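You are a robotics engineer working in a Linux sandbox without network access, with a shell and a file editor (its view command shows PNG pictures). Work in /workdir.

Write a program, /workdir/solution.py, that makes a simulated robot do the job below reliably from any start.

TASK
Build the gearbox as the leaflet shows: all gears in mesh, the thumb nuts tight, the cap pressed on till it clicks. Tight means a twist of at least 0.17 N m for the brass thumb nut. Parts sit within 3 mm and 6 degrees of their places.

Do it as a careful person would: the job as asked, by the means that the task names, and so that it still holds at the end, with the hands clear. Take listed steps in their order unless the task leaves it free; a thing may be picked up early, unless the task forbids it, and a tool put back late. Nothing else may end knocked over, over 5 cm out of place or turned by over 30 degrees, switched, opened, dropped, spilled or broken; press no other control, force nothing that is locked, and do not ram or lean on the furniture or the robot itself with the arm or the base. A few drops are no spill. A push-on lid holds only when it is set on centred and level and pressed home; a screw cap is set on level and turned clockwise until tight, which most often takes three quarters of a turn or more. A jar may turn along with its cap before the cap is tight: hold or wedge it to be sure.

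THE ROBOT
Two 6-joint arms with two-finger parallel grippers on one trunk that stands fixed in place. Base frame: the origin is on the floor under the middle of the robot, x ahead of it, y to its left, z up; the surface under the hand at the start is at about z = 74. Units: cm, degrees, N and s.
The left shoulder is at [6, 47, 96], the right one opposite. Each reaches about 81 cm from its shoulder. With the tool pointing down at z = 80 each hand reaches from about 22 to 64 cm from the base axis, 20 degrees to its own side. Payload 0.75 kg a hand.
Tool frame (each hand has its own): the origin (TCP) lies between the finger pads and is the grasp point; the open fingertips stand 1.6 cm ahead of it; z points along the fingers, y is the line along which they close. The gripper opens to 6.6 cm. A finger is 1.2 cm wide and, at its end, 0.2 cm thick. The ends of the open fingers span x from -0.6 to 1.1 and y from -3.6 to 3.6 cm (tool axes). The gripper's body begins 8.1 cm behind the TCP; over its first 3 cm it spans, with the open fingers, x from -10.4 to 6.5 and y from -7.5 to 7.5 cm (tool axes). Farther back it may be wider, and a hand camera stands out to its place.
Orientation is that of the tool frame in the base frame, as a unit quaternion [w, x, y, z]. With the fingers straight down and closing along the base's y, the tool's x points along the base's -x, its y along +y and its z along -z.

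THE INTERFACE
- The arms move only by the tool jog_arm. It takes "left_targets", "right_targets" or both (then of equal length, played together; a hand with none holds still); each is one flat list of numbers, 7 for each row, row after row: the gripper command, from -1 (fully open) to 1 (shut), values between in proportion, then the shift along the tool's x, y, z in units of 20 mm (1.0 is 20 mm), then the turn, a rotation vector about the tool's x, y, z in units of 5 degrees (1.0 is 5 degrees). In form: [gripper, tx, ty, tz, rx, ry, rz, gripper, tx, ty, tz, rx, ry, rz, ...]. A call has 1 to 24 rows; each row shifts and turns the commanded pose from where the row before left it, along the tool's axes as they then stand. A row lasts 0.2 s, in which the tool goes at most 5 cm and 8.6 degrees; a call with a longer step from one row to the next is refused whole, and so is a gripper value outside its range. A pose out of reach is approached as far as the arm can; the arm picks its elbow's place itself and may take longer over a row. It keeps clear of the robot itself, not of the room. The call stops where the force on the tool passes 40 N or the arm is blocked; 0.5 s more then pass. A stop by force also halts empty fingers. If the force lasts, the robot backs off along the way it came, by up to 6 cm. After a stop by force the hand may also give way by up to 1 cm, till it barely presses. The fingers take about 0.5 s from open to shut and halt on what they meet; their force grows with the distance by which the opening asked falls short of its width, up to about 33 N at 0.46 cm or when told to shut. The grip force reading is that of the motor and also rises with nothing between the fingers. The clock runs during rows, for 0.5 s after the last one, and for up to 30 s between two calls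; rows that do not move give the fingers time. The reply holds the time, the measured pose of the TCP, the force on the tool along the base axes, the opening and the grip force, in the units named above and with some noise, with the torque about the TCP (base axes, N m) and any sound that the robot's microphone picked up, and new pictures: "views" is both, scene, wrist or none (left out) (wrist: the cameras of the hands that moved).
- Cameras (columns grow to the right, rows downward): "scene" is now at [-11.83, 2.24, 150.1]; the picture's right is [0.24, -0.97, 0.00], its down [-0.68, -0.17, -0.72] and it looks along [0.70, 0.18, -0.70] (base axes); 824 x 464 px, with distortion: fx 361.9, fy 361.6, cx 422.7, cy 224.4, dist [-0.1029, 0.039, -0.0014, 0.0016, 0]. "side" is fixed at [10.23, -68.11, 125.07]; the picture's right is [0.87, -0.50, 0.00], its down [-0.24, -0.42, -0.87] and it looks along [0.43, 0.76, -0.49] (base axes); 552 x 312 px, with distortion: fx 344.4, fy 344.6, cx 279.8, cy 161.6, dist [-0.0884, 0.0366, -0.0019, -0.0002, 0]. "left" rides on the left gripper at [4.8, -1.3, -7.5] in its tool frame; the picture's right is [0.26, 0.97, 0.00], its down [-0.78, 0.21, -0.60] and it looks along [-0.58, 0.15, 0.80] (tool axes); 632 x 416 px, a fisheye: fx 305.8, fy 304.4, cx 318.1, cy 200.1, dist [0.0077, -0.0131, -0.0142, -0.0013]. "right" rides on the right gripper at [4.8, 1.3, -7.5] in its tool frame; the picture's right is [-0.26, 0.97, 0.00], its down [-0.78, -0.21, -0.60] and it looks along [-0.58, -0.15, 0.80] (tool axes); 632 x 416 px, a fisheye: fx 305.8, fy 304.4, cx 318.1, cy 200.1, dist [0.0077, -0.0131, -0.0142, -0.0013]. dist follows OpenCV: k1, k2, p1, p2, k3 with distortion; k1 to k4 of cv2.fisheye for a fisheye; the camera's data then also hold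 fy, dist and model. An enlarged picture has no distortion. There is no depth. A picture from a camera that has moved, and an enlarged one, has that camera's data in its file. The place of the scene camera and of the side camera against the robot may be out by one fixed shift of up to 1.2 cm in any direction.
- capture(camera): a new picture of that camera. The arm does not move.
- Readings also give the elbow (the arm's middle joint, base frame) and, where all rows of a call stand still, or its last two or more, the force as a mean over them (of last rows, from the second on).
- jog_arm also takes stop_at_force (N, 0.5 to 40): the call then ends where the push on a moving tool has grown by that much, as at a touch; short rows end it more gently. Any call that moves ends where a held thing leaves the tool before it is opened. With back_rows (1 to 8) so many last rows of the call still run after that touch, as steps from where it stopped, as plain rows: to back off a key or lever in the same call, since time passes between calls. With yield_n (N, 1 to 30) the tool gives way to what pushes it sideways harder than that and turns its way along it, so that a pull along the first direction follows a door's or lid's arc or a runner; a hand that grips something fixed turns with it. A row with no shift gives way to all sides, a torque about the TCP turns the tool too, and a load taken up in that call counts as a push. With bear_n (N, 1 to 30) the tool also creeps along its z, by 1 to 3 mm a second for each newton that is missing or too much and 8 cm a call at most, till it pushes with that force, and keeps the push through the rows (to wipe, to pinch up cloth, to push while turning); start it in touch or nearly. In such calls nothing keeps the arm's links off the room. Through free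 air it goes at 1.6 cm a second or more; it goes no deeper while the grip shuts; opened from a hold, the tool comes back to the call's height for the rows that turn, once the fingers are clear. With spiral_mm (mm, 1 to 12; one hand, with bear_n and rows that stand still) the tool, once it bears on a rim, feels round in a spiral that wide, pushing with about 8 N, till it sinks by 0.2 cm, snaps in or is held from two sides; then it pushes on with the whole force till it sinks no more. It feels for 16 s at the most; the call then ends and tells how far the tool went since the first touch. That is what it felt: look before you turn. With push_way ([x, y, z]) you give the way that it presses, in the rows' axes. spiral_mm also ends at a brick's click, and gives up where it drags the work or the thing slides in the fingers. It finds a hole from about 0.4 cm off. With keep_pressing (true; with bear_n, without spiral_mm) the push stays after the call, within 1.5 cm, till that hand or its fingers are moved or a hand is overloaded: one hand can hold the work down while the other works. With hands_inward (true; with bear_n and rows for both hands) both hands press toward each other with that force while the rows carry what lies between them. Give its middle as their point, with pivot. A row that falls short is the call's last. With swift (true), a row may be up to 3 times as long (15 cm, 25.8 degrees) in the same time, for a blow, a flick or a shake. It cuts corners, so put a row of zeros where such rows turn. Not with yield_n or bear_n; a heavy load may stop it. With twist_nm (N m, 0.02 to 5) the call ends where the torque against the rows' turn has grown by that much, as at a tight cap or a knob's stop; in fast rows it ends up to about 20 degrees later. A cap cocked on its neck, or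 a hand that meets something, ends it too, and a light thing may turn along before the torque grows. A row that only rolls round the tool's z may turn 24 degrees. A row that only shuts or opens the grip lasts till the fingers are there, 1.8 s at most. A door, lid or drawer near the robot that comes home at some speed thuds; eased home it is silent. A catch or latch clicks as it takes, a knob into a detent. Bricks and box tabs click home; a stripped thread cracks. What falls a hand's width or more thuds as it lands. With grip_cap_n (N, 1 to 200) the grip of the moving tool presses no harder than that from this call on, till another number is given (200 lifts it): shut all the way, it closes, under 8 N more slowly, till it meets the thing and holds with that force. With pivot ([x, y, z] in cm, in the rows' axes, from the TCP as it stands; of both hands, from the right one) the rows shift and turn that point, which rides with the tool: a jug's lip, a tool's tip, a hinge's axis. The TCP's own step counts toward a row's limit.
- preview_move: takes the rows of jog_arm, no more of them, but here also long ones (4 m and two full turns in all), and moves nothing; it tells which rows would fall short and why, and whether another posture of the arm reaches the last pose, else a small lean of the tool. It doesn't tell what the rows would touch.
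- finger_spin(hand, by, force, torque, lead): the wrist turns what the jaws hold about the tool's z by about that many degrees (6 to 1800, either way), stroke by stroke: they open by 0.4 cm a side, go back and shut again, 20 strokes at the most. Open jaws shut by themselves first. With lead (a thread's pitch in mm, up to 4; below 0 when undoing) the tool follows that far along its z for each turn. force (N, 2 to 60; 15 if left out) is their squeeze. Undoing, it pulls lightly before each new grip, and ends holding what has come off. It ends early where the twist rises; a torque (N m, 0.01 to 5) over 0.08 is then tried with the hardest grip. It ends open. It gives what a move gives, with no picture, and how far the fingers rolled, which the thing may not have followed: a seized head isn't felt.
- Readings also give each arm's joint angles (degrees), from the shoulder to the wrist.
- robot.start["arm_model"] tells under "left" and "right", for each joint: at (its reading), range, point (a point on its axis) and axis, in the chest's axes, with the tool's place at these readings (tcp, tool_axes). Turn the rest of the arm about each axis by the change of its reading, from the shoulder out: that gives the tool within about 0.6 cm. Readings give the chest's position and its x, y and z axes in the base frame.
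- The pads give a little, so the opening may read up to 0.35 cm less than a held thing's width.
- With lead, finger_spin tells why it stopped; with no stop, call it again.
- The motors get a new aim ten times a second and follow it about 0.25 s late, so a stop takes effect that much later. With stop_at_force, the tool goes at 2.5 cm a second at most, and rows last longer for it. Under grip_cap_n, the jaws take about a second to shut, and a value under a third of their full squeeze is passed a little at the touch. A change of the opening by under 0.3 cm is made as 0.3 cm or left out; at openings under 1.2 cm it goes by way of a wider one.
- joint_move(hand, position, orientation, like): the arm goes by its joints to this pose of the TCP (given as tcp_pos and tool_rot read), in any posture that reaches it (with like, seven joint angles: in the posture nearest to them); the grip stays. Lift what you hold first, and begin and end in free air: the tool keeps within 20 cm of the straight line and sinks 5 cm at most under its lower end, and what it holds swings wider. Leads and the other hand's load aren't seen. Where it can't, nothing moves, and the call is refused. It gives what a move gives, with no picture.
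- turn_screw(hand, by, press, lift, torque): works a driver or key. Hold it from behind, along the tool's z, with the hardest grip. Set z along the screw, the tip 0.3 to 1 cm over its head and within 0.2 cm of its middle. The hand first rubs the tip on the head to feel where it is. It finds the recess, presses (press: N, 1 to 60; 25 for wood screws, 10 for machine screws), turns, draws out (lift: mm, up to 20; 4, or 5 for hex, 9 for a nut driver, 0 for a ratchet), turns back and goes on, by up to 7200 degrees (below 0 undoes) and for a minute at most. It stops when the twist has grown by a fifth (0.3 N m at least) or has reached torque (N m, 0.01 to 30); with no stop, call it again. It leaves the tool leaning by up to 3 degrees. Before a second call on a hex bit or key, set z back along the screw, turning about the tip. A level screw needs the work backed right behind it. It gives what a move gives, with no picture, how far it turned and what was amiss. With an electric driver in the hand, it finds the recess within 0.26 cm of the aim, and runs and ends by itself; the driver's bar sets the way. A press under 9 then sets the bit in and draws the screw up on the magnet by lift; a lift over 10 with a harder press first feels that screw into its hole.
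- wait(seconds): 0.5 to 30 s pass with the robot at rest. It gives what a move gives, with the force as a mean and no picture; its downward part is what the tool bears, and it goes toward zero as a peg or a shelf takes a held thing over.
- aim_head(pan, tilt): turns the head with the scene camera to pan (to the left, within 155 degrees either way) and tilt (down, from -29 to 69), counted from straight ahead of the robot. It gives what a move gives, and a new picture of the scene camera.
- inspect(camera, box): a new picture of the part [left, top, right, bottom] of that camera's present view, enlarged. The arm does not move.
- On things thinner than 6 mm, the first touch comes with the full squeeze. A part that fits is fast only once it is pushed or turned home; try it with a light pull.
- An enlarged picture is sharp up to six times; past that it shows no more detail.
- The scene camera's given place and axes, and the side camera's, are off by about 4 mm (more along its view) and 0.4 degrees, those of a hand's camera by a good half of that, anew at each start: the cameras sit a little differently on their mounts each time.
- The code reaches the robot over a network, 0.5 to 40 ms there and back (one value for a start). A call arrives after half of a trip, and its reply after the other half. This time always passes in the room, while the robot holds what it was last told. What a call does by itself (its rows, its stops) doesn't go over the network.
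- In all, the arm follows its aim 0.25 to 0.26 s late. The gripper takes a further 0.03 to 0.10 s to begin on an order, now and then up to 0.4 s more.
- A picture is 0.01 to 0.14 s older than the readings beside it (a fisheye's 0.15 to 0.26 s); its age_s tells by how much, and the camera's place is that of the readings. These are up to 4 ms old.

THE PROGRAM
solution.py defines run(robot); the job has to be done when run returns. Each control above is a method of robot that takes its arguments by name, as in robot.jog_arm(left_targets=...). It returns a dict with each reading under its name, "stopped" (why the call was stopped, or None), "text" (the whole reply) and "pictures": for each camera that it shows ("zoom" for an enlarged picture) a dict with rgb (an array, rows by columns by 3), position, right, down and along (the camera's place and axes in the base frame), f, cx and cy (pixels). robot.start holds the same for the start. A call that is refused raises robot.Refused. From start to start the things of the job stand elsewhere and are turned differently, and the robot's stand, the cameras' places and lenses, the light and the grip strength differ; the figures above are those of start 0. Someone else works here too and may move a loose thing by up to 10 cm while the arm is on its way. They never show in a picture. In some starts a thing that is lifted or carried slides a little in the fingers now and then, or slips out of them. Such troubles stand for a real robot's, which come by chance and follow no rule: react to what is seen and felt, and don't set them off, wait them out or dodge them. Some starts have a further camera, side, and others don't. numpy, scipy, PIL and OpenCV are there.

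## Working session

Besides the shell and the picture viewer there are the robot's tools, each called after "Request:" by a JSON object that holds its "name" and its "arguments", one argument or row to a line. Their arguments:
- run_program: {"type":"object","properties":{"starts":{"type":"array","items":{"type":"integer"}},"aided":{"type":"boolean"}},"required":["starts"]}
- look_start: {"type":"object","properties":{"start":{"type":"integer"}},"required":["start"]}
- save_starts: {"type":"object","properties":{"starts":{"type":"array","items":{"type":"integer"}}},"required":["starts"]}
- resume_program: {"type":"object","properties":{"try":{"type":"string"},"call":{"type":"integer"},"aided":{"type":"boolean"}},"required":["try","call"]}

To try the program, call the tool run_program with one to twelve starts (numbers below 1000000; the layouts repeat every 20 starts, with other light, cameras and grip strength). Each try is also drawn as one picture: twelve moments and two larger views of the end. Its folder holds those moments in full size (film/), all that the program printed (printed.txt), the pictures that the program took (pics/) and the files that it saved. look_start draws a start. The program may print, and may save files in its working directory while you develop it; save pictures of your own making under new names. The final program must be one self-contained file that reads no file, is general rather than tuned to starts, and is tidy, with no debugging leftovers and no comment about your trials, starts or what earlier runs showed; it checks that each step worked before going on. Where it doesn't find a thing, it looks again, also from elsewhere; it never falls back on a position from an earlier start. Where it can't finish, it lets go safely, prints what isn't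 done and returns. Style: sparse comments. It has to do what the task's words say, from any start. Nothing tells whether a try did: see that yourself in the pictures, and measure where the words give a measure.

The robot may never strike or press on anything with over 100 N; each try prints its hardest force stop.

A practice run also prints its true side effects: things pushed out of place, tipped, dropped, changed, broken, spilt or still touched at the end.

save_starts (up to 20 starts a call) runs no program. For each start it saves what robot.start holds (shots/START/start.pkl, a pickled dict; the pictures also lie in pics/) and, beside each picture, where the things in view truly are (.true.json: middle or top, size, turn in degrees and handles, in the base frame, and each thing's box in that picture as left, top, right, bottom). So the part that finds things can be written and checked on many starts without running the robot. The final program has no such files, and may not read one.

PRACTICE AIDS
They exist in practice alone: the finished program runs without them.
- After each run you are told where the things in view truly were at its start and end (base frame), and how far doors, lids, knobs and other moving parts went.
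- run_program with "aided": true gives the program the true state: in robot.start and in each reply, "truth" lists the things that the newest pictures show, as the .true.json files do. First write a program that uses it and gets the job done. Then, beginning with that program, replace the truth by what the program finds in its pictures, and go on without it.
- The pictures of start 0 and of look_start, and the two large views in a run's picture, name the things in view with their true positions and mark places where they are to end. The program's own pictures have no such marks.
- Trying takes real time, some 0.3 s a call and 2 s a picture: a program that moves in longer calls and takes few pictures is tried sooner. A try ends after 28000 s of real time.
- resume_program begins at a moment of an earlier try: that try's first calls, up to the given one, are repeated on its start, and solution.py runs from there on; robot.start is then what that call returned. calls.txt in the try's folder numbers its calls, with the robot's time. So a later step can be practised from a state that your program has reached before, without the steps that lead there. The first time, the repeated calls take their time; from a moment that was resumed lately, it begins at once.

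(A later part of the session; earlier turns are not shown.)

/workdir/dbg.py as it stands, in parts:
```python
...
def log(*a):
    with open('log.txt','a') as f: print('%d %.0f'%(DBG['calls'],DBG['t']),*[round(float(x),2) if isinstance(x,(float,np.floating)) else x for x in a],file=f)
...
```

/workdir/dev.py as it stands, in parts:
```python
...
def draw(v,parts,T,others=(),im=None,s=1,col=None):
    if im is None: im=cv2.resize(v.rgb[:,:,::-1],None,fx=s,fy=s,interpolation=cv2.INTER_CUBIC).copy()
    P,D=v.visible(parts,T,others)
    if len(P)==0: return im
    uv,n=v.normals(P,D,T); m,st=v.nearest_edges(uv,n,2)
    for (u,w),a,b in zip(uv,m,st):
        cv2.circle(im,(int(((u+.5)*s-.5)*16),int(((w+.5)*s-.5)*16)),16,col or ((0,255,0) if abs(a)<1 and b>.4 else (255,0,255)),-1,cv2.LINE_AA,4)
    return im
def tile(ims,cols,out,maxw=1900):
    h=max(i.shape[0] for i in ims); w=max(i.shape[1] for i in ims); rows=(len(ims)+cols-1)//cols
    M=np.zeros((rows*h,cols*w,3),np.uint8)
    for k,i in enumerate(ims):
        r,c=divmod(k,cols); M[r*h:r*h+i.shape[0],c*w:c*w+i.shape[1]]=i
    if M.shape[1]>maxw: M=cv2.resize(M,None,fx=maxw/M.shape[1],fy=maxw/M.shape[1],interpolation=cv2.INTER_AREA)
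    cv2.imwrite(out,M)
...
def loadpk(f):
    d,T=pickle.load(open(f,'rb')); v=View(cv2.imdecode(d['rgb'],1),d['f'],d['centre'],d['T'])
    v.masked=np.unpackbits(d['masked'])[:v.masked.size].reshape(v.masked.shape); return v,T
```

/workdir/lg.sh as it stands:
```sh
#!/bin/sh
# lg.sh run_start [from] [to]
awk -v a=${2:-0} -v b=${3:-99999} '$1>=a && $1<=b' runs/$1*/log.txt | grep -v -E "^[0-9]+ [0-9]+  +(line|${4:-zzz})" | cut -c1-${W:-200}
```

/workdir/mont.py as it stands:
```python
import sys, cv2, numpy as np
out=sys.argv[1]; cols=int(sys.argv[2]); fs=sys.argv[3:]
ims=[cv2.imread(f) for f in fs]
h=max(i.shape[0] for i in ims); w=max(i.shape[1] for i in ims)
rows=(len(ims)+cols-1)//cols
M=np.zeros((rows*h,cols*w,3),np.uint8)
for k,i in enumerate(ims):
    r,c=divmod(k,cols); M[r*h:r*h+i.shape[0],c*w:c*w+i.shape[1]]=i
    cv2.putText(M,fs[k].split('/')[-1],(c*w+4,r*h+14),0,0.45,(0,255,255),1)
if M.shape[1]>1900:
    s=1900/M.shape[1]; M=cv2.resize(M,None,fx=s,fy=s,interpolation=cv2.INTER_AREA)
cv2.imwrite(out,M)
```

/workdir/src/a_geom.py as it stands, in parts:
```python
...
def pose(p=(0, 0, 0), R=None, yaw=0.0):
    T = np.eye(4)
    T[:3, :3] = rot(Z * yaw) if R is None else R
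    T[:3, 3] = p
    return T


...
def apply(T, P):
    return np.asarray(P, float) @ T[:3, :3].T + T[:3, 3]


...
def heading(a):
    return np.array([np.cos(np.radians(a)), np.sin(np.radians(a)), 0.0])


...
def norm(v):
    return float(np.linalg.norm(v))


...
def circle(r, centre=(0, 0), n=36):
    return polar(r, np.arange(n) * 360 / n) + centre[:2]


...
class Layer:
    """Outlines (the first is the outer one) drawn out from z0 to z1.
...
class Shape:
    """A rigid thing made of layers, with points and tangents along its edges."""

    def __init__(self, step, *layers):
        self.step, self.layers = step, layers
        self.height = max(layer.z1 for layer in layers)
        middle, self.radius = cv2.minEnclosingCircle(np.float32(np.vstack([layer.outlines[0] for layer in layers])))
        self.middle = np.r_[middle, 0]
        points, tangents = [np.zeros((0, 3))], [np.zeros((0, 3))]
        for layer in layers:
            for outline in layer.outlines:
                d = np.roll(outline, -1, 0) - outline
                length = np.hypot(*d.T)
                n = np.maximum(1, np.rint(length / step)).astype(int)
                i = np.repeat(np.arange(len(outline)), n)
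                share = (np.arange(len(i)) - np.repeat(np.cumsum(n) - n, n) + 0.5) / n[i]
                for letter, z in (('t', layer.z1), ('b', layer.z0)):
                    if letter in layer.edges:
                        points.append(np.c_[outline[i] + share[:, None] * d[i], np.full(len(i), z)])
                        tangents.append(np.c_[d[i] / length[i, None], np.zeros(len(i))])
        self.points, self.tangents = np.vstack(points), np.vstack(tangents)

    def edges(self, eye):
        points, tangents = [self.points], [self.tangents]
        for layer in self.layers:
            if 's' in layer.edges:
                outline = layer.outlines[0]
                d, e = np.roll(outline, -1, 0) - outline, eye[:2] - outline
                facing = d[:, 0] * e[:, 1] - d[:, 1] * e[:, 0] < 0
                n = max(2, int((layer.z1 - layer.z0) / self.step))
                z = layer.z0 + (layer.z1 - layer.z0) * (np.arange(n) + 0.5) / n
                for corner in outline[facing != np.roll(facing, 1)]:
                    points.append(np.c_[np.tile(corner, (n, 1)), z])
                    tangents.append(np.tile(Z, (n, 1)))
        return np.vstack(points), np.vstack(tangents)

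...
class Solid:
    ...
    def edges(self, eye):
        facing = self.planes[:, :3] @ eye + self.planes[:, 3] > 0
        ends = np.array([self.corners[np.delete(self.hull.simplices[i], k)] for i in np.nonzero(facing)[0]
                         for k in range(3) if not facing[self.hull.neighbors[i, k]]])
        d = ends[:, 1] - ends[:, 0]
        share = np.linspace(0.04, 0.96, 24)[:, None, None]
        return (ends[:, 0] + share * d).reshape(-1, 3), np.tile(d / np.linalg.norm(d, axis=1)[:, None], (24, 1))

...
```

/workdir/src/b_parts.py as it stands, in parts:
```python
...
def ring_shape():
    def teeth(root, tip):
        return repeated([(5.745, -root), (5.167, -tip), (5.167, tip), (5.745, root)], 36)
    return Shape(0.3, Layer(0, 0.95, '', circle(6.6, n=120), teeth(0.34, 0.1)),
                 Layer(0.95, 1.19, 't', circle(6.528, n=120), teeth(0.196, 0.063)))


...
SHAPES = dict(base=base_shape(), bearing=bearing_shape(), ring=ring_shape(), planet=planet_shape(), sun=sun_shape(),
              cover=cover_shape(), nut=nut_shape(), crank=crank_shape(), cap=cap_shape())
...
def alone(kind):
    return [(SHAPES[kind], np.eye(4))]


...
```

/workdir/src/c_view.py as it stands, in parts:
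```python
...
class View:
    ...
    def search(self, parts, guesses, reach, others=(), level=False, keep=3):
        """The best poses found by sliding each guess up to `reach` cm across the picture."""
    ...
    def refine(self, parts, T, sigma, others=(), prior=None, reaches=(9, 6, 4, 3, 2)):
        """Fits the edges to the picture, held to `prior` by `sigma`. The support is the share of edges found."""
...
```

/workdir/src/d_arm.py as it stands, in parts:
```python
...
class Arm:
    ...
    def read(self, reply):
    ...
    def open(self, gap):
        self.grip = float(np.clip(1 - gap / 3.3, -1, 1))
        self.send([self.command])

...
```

View /workdir/v/a.png

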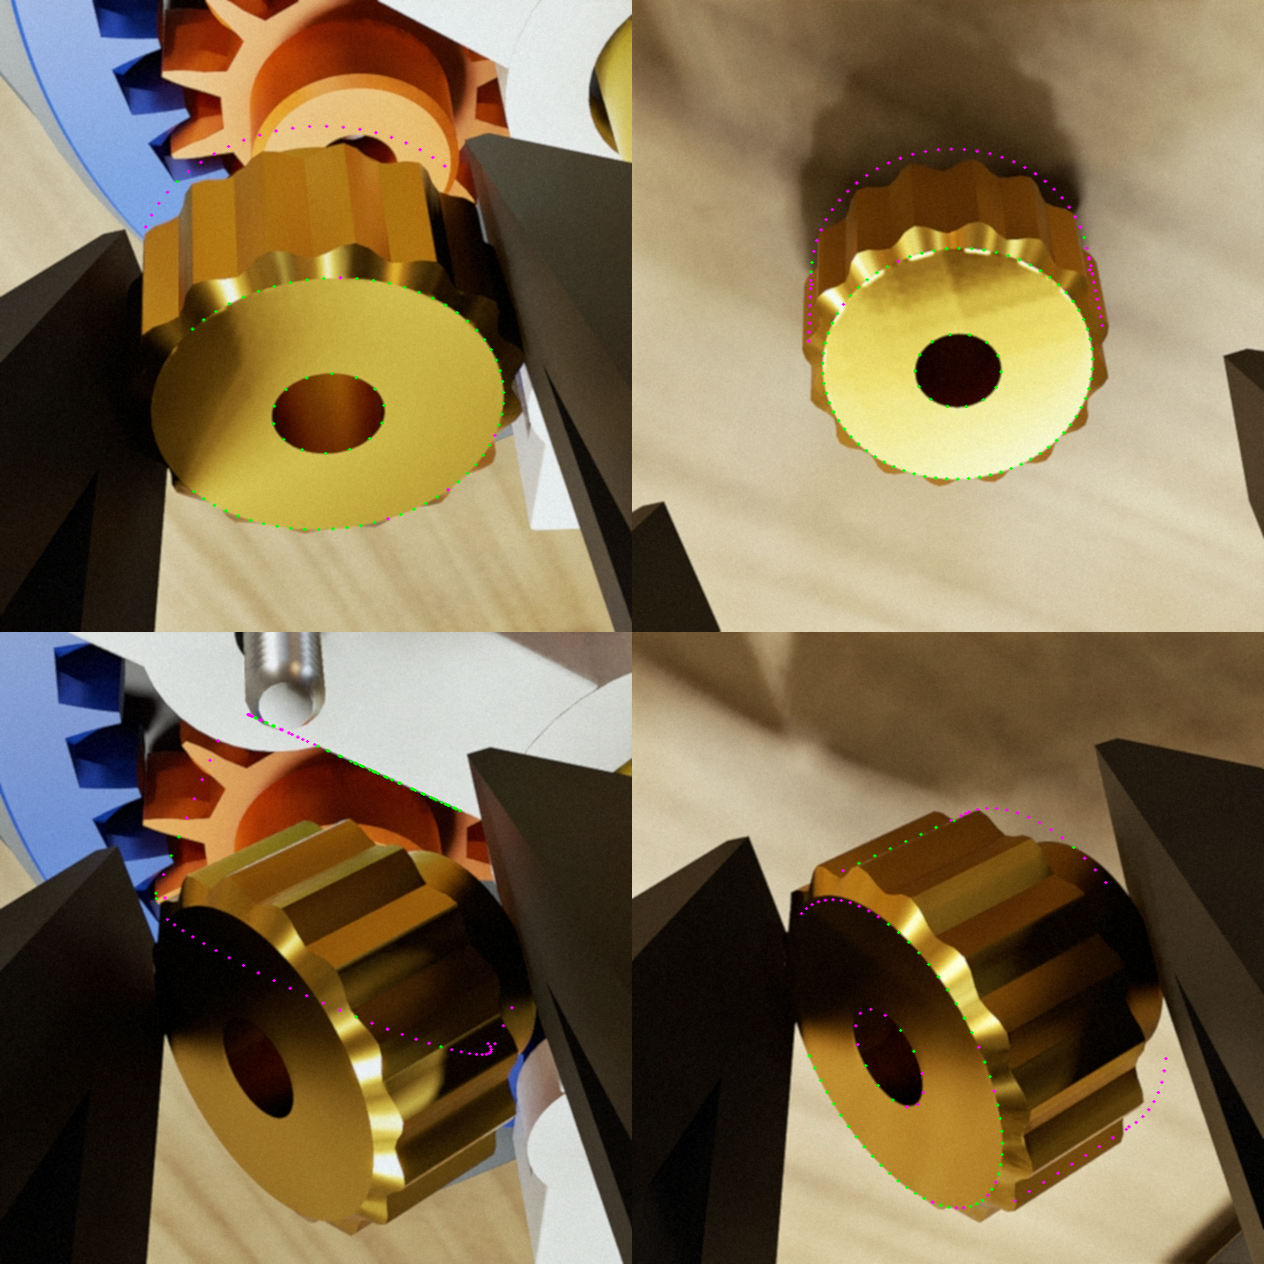

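```bash
cd /workdir && cat > st1.py <<'EOF'
import re,glob,sys,numpy as np
np.set_printoptions(suppress=True,linewidth=200,precision=1)
for f in sorted(glob.glob('runs/%s*/log.txt'%sys.argv[1])):
    L=open(f).read().split('\n'); first=[];cnt=[];prev='';ctx=''
    for l in L:
        m=re.match(r'(\d+) \d+ +line \[ *(\S+) +(\S+) *\] (\S+)',l)
        if m:
            if 'line' not in prev: first.append([int(m[1]),np.hypot(float(m[2]),float(m[3])),float(m[4]),prev.split()[2]]);cnt.append(0)
            cnt[-1]+=1
        prev=l
    a=np.array([x[1:3] for x in first])
    print(f,len(a),'miss pct',np.percentile(a[:,0],[50,80,95,100]),'over',np.percentile(a[:,1],[0,10,50,90]),'iters',np.mean(cnt).round(1),max(cnt))
    print('   ',[(x[0],round(x[1]),round(x[2]),x[3]) for x in first if x[1]>5])
EOF
python st1.py 038
```

```text
runs/038_start120/log.txt 12 miss pct [1.5 2.1 3.2 4.4] over [ 8.6  9.4 10.9 11.8] iters 4.3 7
    []
runs/038_start121/log.txt 46 miss pct [1.5 2.3 4.  5.1] over [ 6.6  9.3 11.4 15.2] iters 4.1 9
    [(877, 5, 9, 'travel')]
runs/038_start122/log.txt 45 miss pct [1.5 2.5 4.2 5.4] over [ 5.9  8.3 11.8 15.2] iters 4.6 14
    [(933, 5, 18, 'base')]
runs/038_start123/log.txt 38 miss pct [1.3 1.9 2.6 9.2] over [ 6.   8.7 11.4 13.5] iters 4.7 8
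    [(836, 9, 6, 'spot')]
runs/038_start124/log.txt 27 miss pct [1.2 2.1 3.3 3.7] over [ 8.9 10.5 11.5 13.3] iters 4.6 11
    []
runs/038_start126/log.txt 53 miss pct [1.3 2.1 3.5 8.7] over [ 6.8  9.9 11.6 14. ] iters 3.8 7
    [(666, 9, 25, 'spot')]
```

```bash
cd /workdir && cat >> dev.py <<'EOF'
def assembly_at(run,call):
    cps=[f for f in sorted(glob.glob(run+'/cp_*.pkl')) if int(os.path.basename(f)[3:7])<call]
    if not cps: return alone('base'),[]
    st=pickle.load(open(cps[-1],'rb')); return alone('base')+[(SHAPES[k],T) for k,T in st['fitted']],[k for k,T in st['fitted']]
EOF
cat > t21.py <<'EOF'
from dev import *
for s in (121,122,123,126):
    run='runs/038_start%d'%s
    L=[l.split() for l in open(run+'/log.txt') if ' base ' in l and 'find' not in l and 'END' not in l and 'TRUE' not in l and 'SETB' not in l]
    print(s,[(int(l[0]),l[3]) for l in L if int(l[0])>400])
    print([os.path.basename(f)[3:-4] for f in sorted(glob.glob(run+'/cp_*'))])
ims=[]
for s,idx in ((121,(-3,-6,-9)),(126,(-2,-14,-20))):
    run='runs/038_start%d'%s; fs=sorted(glob.glob(run+'/s/*_base.pk'))
    for i in idx:
        v,T=loadpk(fs[i]); A,K=assembly_at(run,int(os.path.basename(fs[i])[:4])); print(fs[i]); ims.append(draw(v,A,T))
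tile(ims,3,'v/a.png')
EOF
python t21.py
```

```text
121 [(407, '0.6'), (421, '0.57'), (439, '0.57'), (459, '0.54'), (471, '0.54'), (495, '0.47'), (509, '0.51'), (526, '0.55'), (546, '0.57'), (566, '0.56'), (584, '0.52'), (605, '0.52'), (621, '0.52'), (636, '0.53'), (640, '0.56'), (730, '0.38'), (749, '0.36'), (762, '0.4'), (765, '0.38'), (830, '0.43'), (848, '0.4'), (863, '0.42'), (867, '0.41'), (967, '0.4'), (971, '0.4'), (991, '0.41'), (1008, '0.43'), (1012, '0.44'), (1034, '0.43'), (1046, '0.44'), (1064, '0.44')]
['0169_base', '0231_bearing', '0292_bearing', '0344_bearing', '0393_bearing', '0421_ring', '0459_planet', '0495_planet', '0526_planet', '0566_sun', '0605_cover', '0730_nut', '0830_nut', '0967_nut', '1008_crank', '1064_cap']
122 [(412, '0.59'), (429, '0.41'), (444, '0.53'), (461, '0.51'), (476, '0.41'), (488, '0.47'), (501, '0.54'), (517, '0.54'), (537, '0.55'), (549, '0.51'), (575, '0.49'), (590, '0.53'), (607, '0.53'), (624, '0.53'), (633, '0.53'), (651, '0.55'), (665, '0.46'), (683, '0.45'), (696, '0.5'), (699, '0.49'), (797, '0.48'), (810, '0.42'), (824, '0.42'), (827, '0.43'), (896, '0.43'), (913, '0.45'), (928, '0.47'), (932, '0.39'), (1020, 'None'), (1035, '0.37'), (1038, 'None'), (1053, '0.37'), (1056, 'None'), (1071, '0.37'), (1074, 'None'), (1089, '0.37'), (1092, 'None'), (1107, '0.37'), (1110, 'None')]
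['0123_base', '0189_bearing', '0243_bearing', '0297_bearing', '0359_bearing', '0395_ring', '0444_planet', '0476_planet', '0537_planet', '0633_sun', '0665_cover', '0797_nut', '0896_nut']
123 [(418, '0.6'), (430, '0.66'), (450, '0.67'), (474, '0.67'), (488, '0.63'), (506, '0.57'), (523, '0.65'), (543, '0.47'), (562, '0.52'), (575, '0.59'), (588, '0.56'), (605, '0.49'), (620, '0.5'), (637, '0.6'), (655, '0.55'), (670, '0.5'), (682, '0.47'), (694, '0.49'), (697, '0.48'), (788, '0.43'), (804, 'None')]
['0199_base', '0260_bearing', '0309_bearing', '0418_bearing', '0474_bearing', '0506_ring', '0543_planet', '0575_planet', '0605_planet', '0637_sun', '0670_cover', '0788_nut']
126 [(415, '0.63'), (436, '0.59'), (449, '0.5'), (468, '0.45'), (486, '0.57'), (502, '0.6'), (520, '0.51'), (533, '0.51'), (546, '0.53'), (562, '0.49'), (579, '0.53'), (593, '0.56'), (596, '0.52'), (662, '0.52'), (681, '0.52'), (693, '0.52'), (697, '0.46'), (787, '0.37'), (806, '0.39'), (819, '0.43'), (823, '0.39'), (916, '0.4'), (920, '0.46'), (941, '0.42'), (956, '0.41'), (975, '0.42'), (978, '0.4'), (992, '0.39'), (1007, '0.41'), (1020, '0.41'), (1035, '0.42'), (1049, '0.39'), (1064, '0.4'), (1079, '0.41'), (1090, '0.4'), (1108, '0.41'), (1132, '0.41'), (1151, '0.4'), (1177, '0.42'), (1191, '0.41'), (1206, '0.39')]
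['0135_base', '0195_bearing', '0243_bearing', '0293_bearing', '0349_bearing', '0377_ring', '0436_planet', '0468_planet', '0502_planet', '0533_sun', '0562_cover', '0662_nut', '0787_nut', '0916_nut', '0975_crank', '1206_cap']
runs/038_start121/s/1034_base.pk
runs/038_start121/s/0991_base.pk
runs/038_start121/s/0867_base.pk
runs/038_start126/s/1191_base.pk
runs/038_start126/s/0992_base.pk
runs/038_start126/s/0916_base.pk
```

View /workdir/v/a.png

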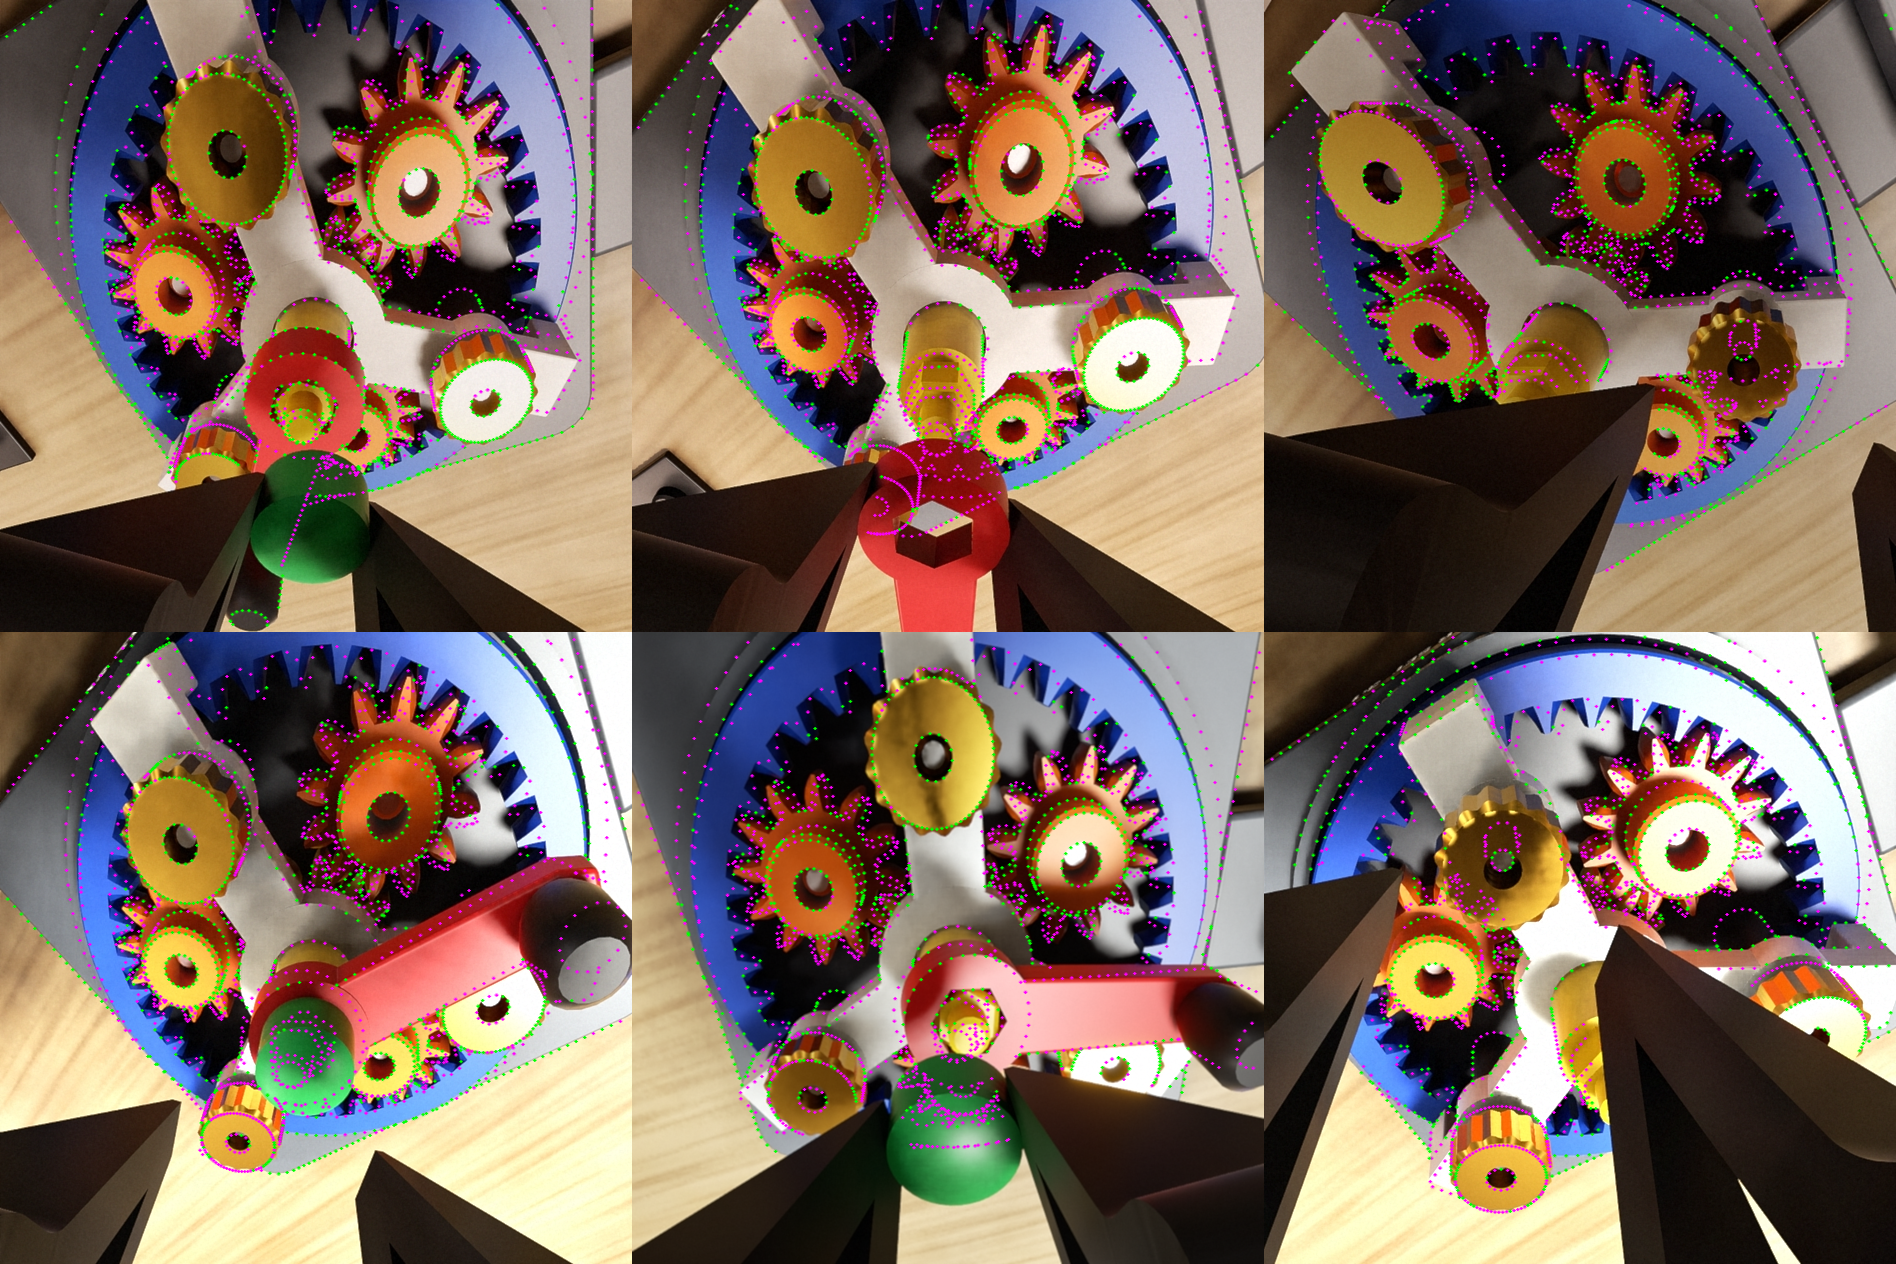

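```bash
cd /workdir && python - <<'EOF'
p='src/a_geom.py'; s=open(p).read()
s=s.replace('''    """A rigid thing made of layers, with points and tangents along its edges."""

    def __init__(self, step, *layers):
        self.step, self.layers = step, layers
''','''    """A rigid thing made of layers, with points and tangents along the edges of all but the first `blank` ones."""

    def __init__(self, step, *layers, blank=0):
        self.step, self.layers, self.drawn = step, layers, layers[blank:]
''')
s=s.replace("        for layer in layers:\n            for outline in layer.outlines:","        for layer in self.drawn:\n            for outline in layer.outlines:")
s=s.replace("        for layer in self.layers:\n            if 's' in layer.edges:","        for layer in self.drawn:\n            if 's' in layer.edges:")
open(p,'w').write(s)
EOF
cat > t22.py <<'EOF'
from dev import *
def marks(**b): return {k:Shape(s.step,*s.layers,blank=b.get(k,0)) for k,s in SHAPES.items()}
V=dict(full=marks(),a=marks(planet=2,sun=9,crank=9,cap=9,nut=1),b=marks(planet=3,sun=9,crank=9,cap=9,nut=1,bearing=9))
r=ring_shape(); V['c']=dict(V['b'],ring=Shape(0.2,*r.layers,Layer(1.18,1.19,'t',circle(6.528,n=120)),blank=2))
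rng=np.random.default_rng(0)
res={k:[] for k in V}
for s in (121,122,123,126):
    run='runs/038_start%d'%s; fs=[f for f in sorted(glob.glob(run+'/s/*_base.pk')) if int(os.path.basename(f)[:4])>430]
    for f in fs[::3]+[f for f in fs if f[-12:-8] in('1020','1038','0804')]:
        v,T=loadpk(f); A,K=assembly_at(run,int(os.path.basename(f)[:4])); out=[]
        wrong=T@pose(3*heading(rng.uniform(0,360)),yaw=rng.uniform(-20,20))
        for name,M in V.items():
            parts=alone('base')+[(M[k],S) for k,(_,S) in zip(K,A[1:])]
            gs=[T@pose(yaw=a) for a in (0,-1,1,-2,2,-3,3,-4,4)]
            def go(gs): return max([v.refine(parts,G,np.repeat([.6,2.5],3),reaches=(14,12,9,9,6,4,3,2)) for G in v.search(parts,gs,1.2,keep=4)],key=lambda f:f.support)
            fit=go(gs); bad=go([wrong])
            res[name].append((fit.support,bad.support)); out.append('%s %.2f/%.2f %.2f'%(name,fit.support,bad.support,norm(apply(fit.T,4*Z)-apply(T,4*Z))))
        print(s,f[-12:-8],len(K),' | '.join(out))
for k,r in res.items(): r=np.array(r); print(k,np.percentile(r[:,0],[0,10,50]),np.percentile(r[:,1],[50,90,100]))
EOF
time python t22.py
```

```text
121 0439 5 full 0.50/0.14 0.00 | a 0.50/0.14 0.00 | b 0.56/0.12 0.00 | c 0.58/0.14 0.01
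121 0495 6 full 0.44/0.13 0.00 | a 0.43/0.13 0.01 | b 0.52/0.16 0.11 | c 0.50/0.18 0.03
121 0546 8 full 0.46/0.14 0.01 | a 0.50/0.15 0.03 | b 0.57/0.16 0.04 | c 0.55/0.19 0.03
121 0605 9 full 0.44/0.12 0.03 | a 0.54/0.12 0.05 | b 0.51/0.12 0.04 | c 0.52/0.14 0.05
121 0640 10 full 0.56/0.15 0.02 | a 0.60/0.16 0.04 | b 0.59/0.17 0.03 | c 0.58/0.16 0.02
121 0762 11 full 0.38/0.12 0.03 | a 0.47/0.13 0.03 | b 0.43/0.15 0.03 | c 0.45/0.16 0.03
121 0848 12 full 0.40/0.15 0.04 | a 0.45/0.15 0.06 | b 0.44/0.15 0.03 | c 0.46/0.16 0.05
121 0967 12 full 0.39/0.14 0.01 | a 0.47/0.15 0.00 | b 0.44/0.15 0.01 | c 0.48/0.16 0.01
121 1008 13 full 0.39/0.13 0.01 | a 0.49/0.13 0.01 | b 0.48/0.13 0.01 | c 0.53/0.14 0.01
121 1046 14 full 0.41/0.13 0.01 | a 0.53/0.14 0.01 | b 0.51/0.14 0.01 | c 0.56/0.14 0.00
122 0444 5 full 0.48/0.18 0.01 | a 0.48/0.18 0.01 | b 0.46/0.16 0.10 | c 0.49/0.19 0.04
122 0488 7 full 0.43/0.13 0.02 | a 0.46/0.13 0.02 | b 0.48/0.12 0.02 | c 0.61/0.15 0.01
122 0537 7 full 0.45/0.15 0.04 | a 0.48/0.15 0.04 | b 0.50/0.13 0.04 | c 0.58/0.14 0.05
122 0590 8 full 0.38/0.14 0.06 | a 0.40/0.14 0.02 | b 0.46/0.12 0.04 | c 0.46/0.12 0.04
122 0633 8 full 0.39/0.13 0.04 | a 0.42/0.13 0.02 | b 0.49/0.14 0.02 | c 0.49/0.15 0.02
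122 0683 10 full 0.41/0.15 0.02 | a 0.47/0.17 0.02 | b 0.51/0.17 0.02 | c 0.55/0.18 0.03
122 0797 10 full 0.46/0.14 0.03 | a 0.50/0.14 0.03 | b 0.49/0.14 0.04 | c 0.53/0.15 0.02
122 0827 11 full 0.43/0.14 0.07 | a 0.47/0.14 0.08 | b 0.47/0.14 0.02 | c 0.52/0.15 0.02
122 0928 12 full 0.46/0.17 0.02 | a 0.48/0.17 0.03 | b 0.46/0.17 0.01 | c 0.46/0.17 0.02
122 1035 12 full 0.36/0.12 0.11 | a 0.39/0.13 0.11 | b 0.41/0.13 0.10 | c 0.42/0.13 0.10
122 1056 12 full 0.35/0.12 0.10 | a 0.38/0.14 0.10 | b 0.38/0.13 0.08 | c 0.40/0.12 0.09
122 1089 12 full 0.36/0.12 0.07 | a 0.39/0.13 0.08 | b 0.42/0.13 0.08 | c 0.43/0.13 0.08
122 1110 12 full 0.34/0.11 0.07 | a 0.38/0.11 0.08 | b 0.37/0.11 0.09 | c 0.40/0.12 0.09
122 1020 12 full 0.35/0.12 0.32 | a 0.38/0.11 0.32 | b 0.37/0.10 0.31 | c 0.39/0.11 0.30
122 1038 12 full 0.34/0.11 0.12 | a 0.38/0.12 0.09 | b 0.37/0.12 0.09 | c 0.40/0.13 0.09
123 0450 3 full 0.66/0.17 0.01 | a 0.66/0.17 0.01 | b 0.68/0.15 0.01 | c 0.68/0.15 0.01
123 0506 4 full 0.52/0.15 0.01 | a 0.52/0.15 0.01 | b 0.56/0.14 0.01 | c 0.56/0.14 0.01
123 0562 6 full 0.46/0.17 0.02 | a 0.43/0.17 0.03 | b 0.42/0.12 0.01 | c 0.46/0.15 0.02
123 0605 7 full 0.45/0.15 0.07 | a 0.45/0.15 0.07 | b 0.50/0.15 0.07 | c 0.54/0.17 0.07
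123 0655 9 full 0.37/0.11 0.03 | a 0.40/0.13 0.04 | b 0.41/0.15 0.03 | c 0.40/0.15 0.10
123 0694 10 full 0.46/0.14 0.05 | a 0.50/0.15 0.02 | b 0.49/0.16 0.03 | c 0.50/0.16 0.06
123 0804 11 full 0.33/0.13 0.06 | a 0.41/0.14 0.06 | b 0.42/0.15 0.05 | c 0.46/0.15 0.05
123 0804 11 full 0.33/0.13 0.06 | a 0.41/0.14 0.06 | b 0.42/0.13 0.05 | c 0.46/0.14 0.05
126 0436 5 full 0.53/0.12 0.01 | a 0.53/0.12 0.01 | b 0.58/0.13 0.01 | c 0.61/0.15 0.01
126 0486 7 full 0.50/0.15 0.04 | a 0.47/0.18 0.04 | b 0.53/0.12 0.04 | c 0.58/0.12 0.02
126 0533 8 full 0.43/0.18 0.01 | a 0.49/0.19 0.02 | b 0.58/0.17 0.02 | c 0.53/0.16 0.02
126 0579 10 full 0.43/0.12 0.03 | a 0.49/0.13 0.04 | b 0.50/0.13 0.04 | c 0.49/0.14 0.03
126 0662 10 full 0.50/0.12 0.01 | a 0.52/0.13 0.03 | b 0.51/0.13 0.04 | c 0.54/0.13 0.03
126 0697 11 full 0.46/0.13 0.00 | a 0.50/0.14 0.09 | b 0.49/0.14 0.09 | c 0.52/0.15 0.07
126 0819 12 full 0.41/0.13 0.04 | a 0.51/0.15 0.04 | b 0.51/0.16 0.04 | c 0.54/0.19 0.05
126 0920 13 full 0.46/0.14 0.03 | a 0.55/0.15 0.07 | b 0.54/0.16 0.09 | c 0.59/0.16 0.09
126 0975 13 full 0.39/0.14 0.01 | a 0.50/0.14 0.00 | b 0.47/0.14 0.02 | c 0.52/0.14 0.02
126 1007 14 full 0.39/0.13 0.03 | a 0.53/0.14 0.04 | b 0.51/0.14 0.05 | c 0.55/0.13 0.03
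126 1049 14 full 0.38/0.13 0.05 | a 0.50/0.12 0.05 | b 0.49/0.15 0.06 | c 0.54/0.15 0.06
126 1090 14 full 0.38/0.12 0.03 | a 0.52/0.12 0.05 | b 0.51/0.13 0.06 | c 0.55/0.11 0.05
126 1151 14 full 0.38/0.12 0.00 | a 0.52/0.13 0.02 | b 0.52/0.13 0.03 | c 0.55/0.14 0.02
126 1206 14 full 0.37/0.13 0.02 | a 0.50/0.12 0.02 | b 0.50/0.12 0.05 | c 0.54/0.13 0.02
126 1020 14 full 0.40/0.12 0.02 | a 0.54/0.12 0.02 | b 0.52/0.13 0.04 | c 0.56/0.13 0.03
full [0.33 0.35 0.41] [0.13 0.16 0.18]
a [0.38 0.39 0.49] [0.14 0.17 0.19]
b [0.37 0.41 0.49] [0.14 0.16 0.17]
c [0.39 0.41 0.52] [0.15 0.18 0.19]
real	4m25.732s
user	4m19.997s
sys	0m3.117s
```

```bash
cd /workdir && ./lg.sh 038_start126 916 1110 "lower|travel|dip|gap|find_base|survey" | cut -c1-170; ./lg.sh 038_start121 967 1110 "lower|travel|dip|gap|END" | cut -c1-170; python mont.py v/a.png 3 $(ls runs/038_start126/s/*mcap.jpg | head -4) $(ls runs/038_start121/s/*mcap.jpg)
```

```text
916 1181  base 0.4 [ 0.17 -0.09  0.53]
916 1181  measure nut 0.51 [-0.    0.    0.05  0.32 -0.22 -0.  ]
916 1181   TRUE brass thumb nut [38.9, 1.3, 79.5] -106.0 tilt 0 [78.7, 80.3]
916 1181   TRUE brass thumb nut [37.3, -5.8, 79.5] 103.0 tilt 0 [78.7, 80.3]
920 1192  base 0.46 [-0.04 -0.1   0.05]
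922 1197  shaft 0.7 [ 0.   -0.02 -0.01  0.03 -0.07 -5.6 ]
922 1197 plan crank 0.33
922 1197 PICK crank [ 42.36 -24.27  74.11] cost 0.33 right lean 7.0 stretch 40.53 51.82
925 1201  spot crank 0.68 [-0.04 -0.11  0.25  0.   -0.05 -0.56]
939 1213  hand crank 0.63 2.4 [-0.04  0.01 -0.02  0.37 -0.38  0.8 ]
941 1214  base 0.42 [ 0.04 -0.   -0.1 ]
956 1229  base 0.41 [-0.    0.05  0.03]
956 1229  measure crank 0.57 [ 0.06  0.04  0.34 -0.28  9.1  -0.13]
956 1229   TRUE hand crank [36.8, 0.6, 82.2] 72.0 tilt 7 [80.1, 84.3]
971 1246  pressed [ 0.67 -1.56 -0.91]
975 1249  base 0.42 [ 0.01 -0.02  0.02]
975 1249  measure crank 0.44 [ 0.01 -0.01  0.25 -5.97 14.15 -0.72]
975 1249   TRUE hand crank [36.8, 0.7, 82.2] 71.0 tilt 7 [80.1, 84.3]
978 1257  base 0.4 [-0.01  0.03 -0.03]
980 1262  shaft 0.34 [ 0.14  0.2  -0.   -0.09  0.01  0.38]
980 1262 plan cap 1.06
980 1262 PICK cap [ 36.93 -19.51  74.11] cost 1.06 right lean 7.0 stretch 39.02 53.25
983 1265  spot cap 0.74 [-0.01 -0.24  0.15  0.05 -0.09  0.  ]
990 1272  hand cap 0.79 1.9 [-0.    0.01 -0.03  0.19 -0.23  0.26]
992 1273  base 0.39 [0.01 0.02 0.04]
1007 1288  base 0.41 [-0.    0.03  0.01]
1007 1288  measure cap 0.42 [ -0.05   0.02   0.54  -6.63 -14.76   0.22]
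1007 1288   TRUE shaft cap [36.0, -1.5, 82.6] -56.0 tilt 3 [81.8, 83.3]
1016 1301   TEXT ['heard: snap']
1016 1301  pressed [1.35 0.51 0.06]
1020 1304  base 0.41 [0.   0.02 0.1 ]
1020 1304  measure cap 0.35 [ -0.07   0.04   0.66  -8.07 -14.48   0.04]
1020 1304   TRUE shaft cap [36.1, -1.5, 82.4] -56.0 tilt 3 [81.7, 83.2]
1031 1316  pressed [ 0.51 -0.23  0.1 ]
1035 1320  base 0.42 [ 0.   -0.01  0.02]
1035 1320  measure cap 0.29 [ -0.08   0.02   0.9   -7.7  -16.72   0.25]
1035 1320   TRUE shaft cap [36.1, -1.5, 82.4] -56.0 tilt 3 [81.7, 83.2]
1035 1320 SETBACK the cap is not on its seat
1046 1331 survey []
1049 1343  base 0.39 [-0.01 -0.07 -0.21]
1049 1343  measure cap 0.29 [ -0.04  -0.02   0.74  -5.01 -16.12   0.52]
1049 1343   TRUE shaft cap [36.1, -1.5, 82.4] -56.0 tilt 3 [81.7, 83.2]
1049 1343 SETBACK the cap is not on its seat
1061 1356 survey []
1064 1368  base 0.4 [0.   0.02 0.02]
1064 1368  measure cap 0.29 [ -0.01  -0.03   0.7   -6.58 -16.37   0.34]
1064 1368   TRUE shaft cap [36.1, -1.5, 82.4] -56.0 tilt 3 [81.7, 83.2]
1064 1368 SETBACK the cap is not on its seat
1076 1381 survey []
1079 1393  base 0.41 [-0.02  0.01 -0.01]
1079 1393  measure cap 0.31 [ -0.04   0.01   0.53  -8.13 -14.7    0.04]
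1079 1393   TRUE shaft cap [36.1, -1.5, 82.4] -56.0 tilt 3 [81.7, 83.2]
1086 1403  pressed [-1.29 -0.78  0.02]
1090 1406  base 0.4 [0.02 0.02 0.05]
1090 1406  measure cap 0.37 [ -0.05  -0.01   0.73  -5.63 -16.5    0.46]
1090 1406   TRUE shaft cap [36.1, -1.5, 82.4] -56.0 tilt 3 [81.7, 83.2]
1104 1422  pressed [0.01 0.5  0.24]
1108 1425  base 0.41 [0.01 0.01 0.09]
1108 1425  measure cap 0.33 [ -0.06   0.02   0.62  -7.66 -14.66   0.1 ]
1108 1425   TRUE shaft cap [36.1, -1.5, 82.4] -57.0 tilt 3 [81.7, 83.2]
967 1274  base 0.4 [-0.14 -0.11  1.16]
967 1274  measure nut 0.47 [ 0.01 -0.01  0.04 -0.26  0.11  0.  ]
967 1274   TRUE brass thumb nut [37.6, 1.2, 79.5] 168.0 tilt 0 [78.7, 80.3]
967 1274   TRUE brass thumb nut [37.1, -6.1, 79.5] -9.0 tilt 0 [78.7, 80.3]
971 1286  base 0.4 [-0.02  0.05  0.05]
973 1291  shaft 0.78 [-0.08  0.01 -0.01 -0.18 -0.55 -4.03]
973 1291 plan crank 0.59
973 1291 PICK crank [42.35 12.45 74.13] cost 0.59 left lean 14.0 stretch 45.51 53.5
977 1299  spot crank 0.72 [-0.04 -0.04 -0.03  0.03  0.02  0.01]
989 1311  hand crank 0.6 2.43 [-0.06 -0.01  0.02 -0.25 -0.36 -1.41]
991 1312  base 0.41 [-0.01 -0.03  0.15]
1008 1330  base 0.43 [0.   0.01 0.03]
1008 1330  measure crank 0.66 [-0.03  0.    0.11 -0.03  6.02 -1.15]
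1008 1330   TRUE hand crank [37.1, -3.9, 82.2] -40.0 tilt 6 [80.1, 84.2]
1012 1344  base 0.44 [ 0.02  0.01 -0.08]
1014 1348  shaft 0.74 [-0.01 -0.05 -0.    0.31  0.08 -1.07]
1014 1348 plan cap 0.69
1014 1348 PICK cap [36.87 10.8  74.13] cost 0.69 left lean 14.0 stretch 43.33 53.95
1018 1356  spot cap 0.72 [ 0.01 -0.05 -0.05 -0.1  -0.02  0.  ]
1032 1369  hand cap 0.74 1.88 [-0.02  0.01  0.    0.33 -0.33  0.64]
1034 1370  base 0.43 [-0.02 -0.02  0.04]
1046 1384  base 0.44 [ 0.   -0.02 -0.  ]
1046 1384  measure cap 0.75 [0.08 0.01 0.18 0.61 0.53 0.  ]
1046 1384   TRUE shaft cap [35.4, -2.4, 82.5] 59.0 tilt 1 [81.8, 83.3]
1058 1398   TEXT ['heard: snap']
1060 1400  pressed [ 1.94 -1.82  1.34]
1064 1404  base 0.44 [ 0.01  0.02 -0.1 ]
1064 1404  measure cap 0.56 [ 0.04 -0.01  0.27  0.69  0.43  0.  ]
1064 1404   TRUE shaft cap [35.4, -2.5, 82.4] 58.0 tilt 2 [81.7, 83.2]
```

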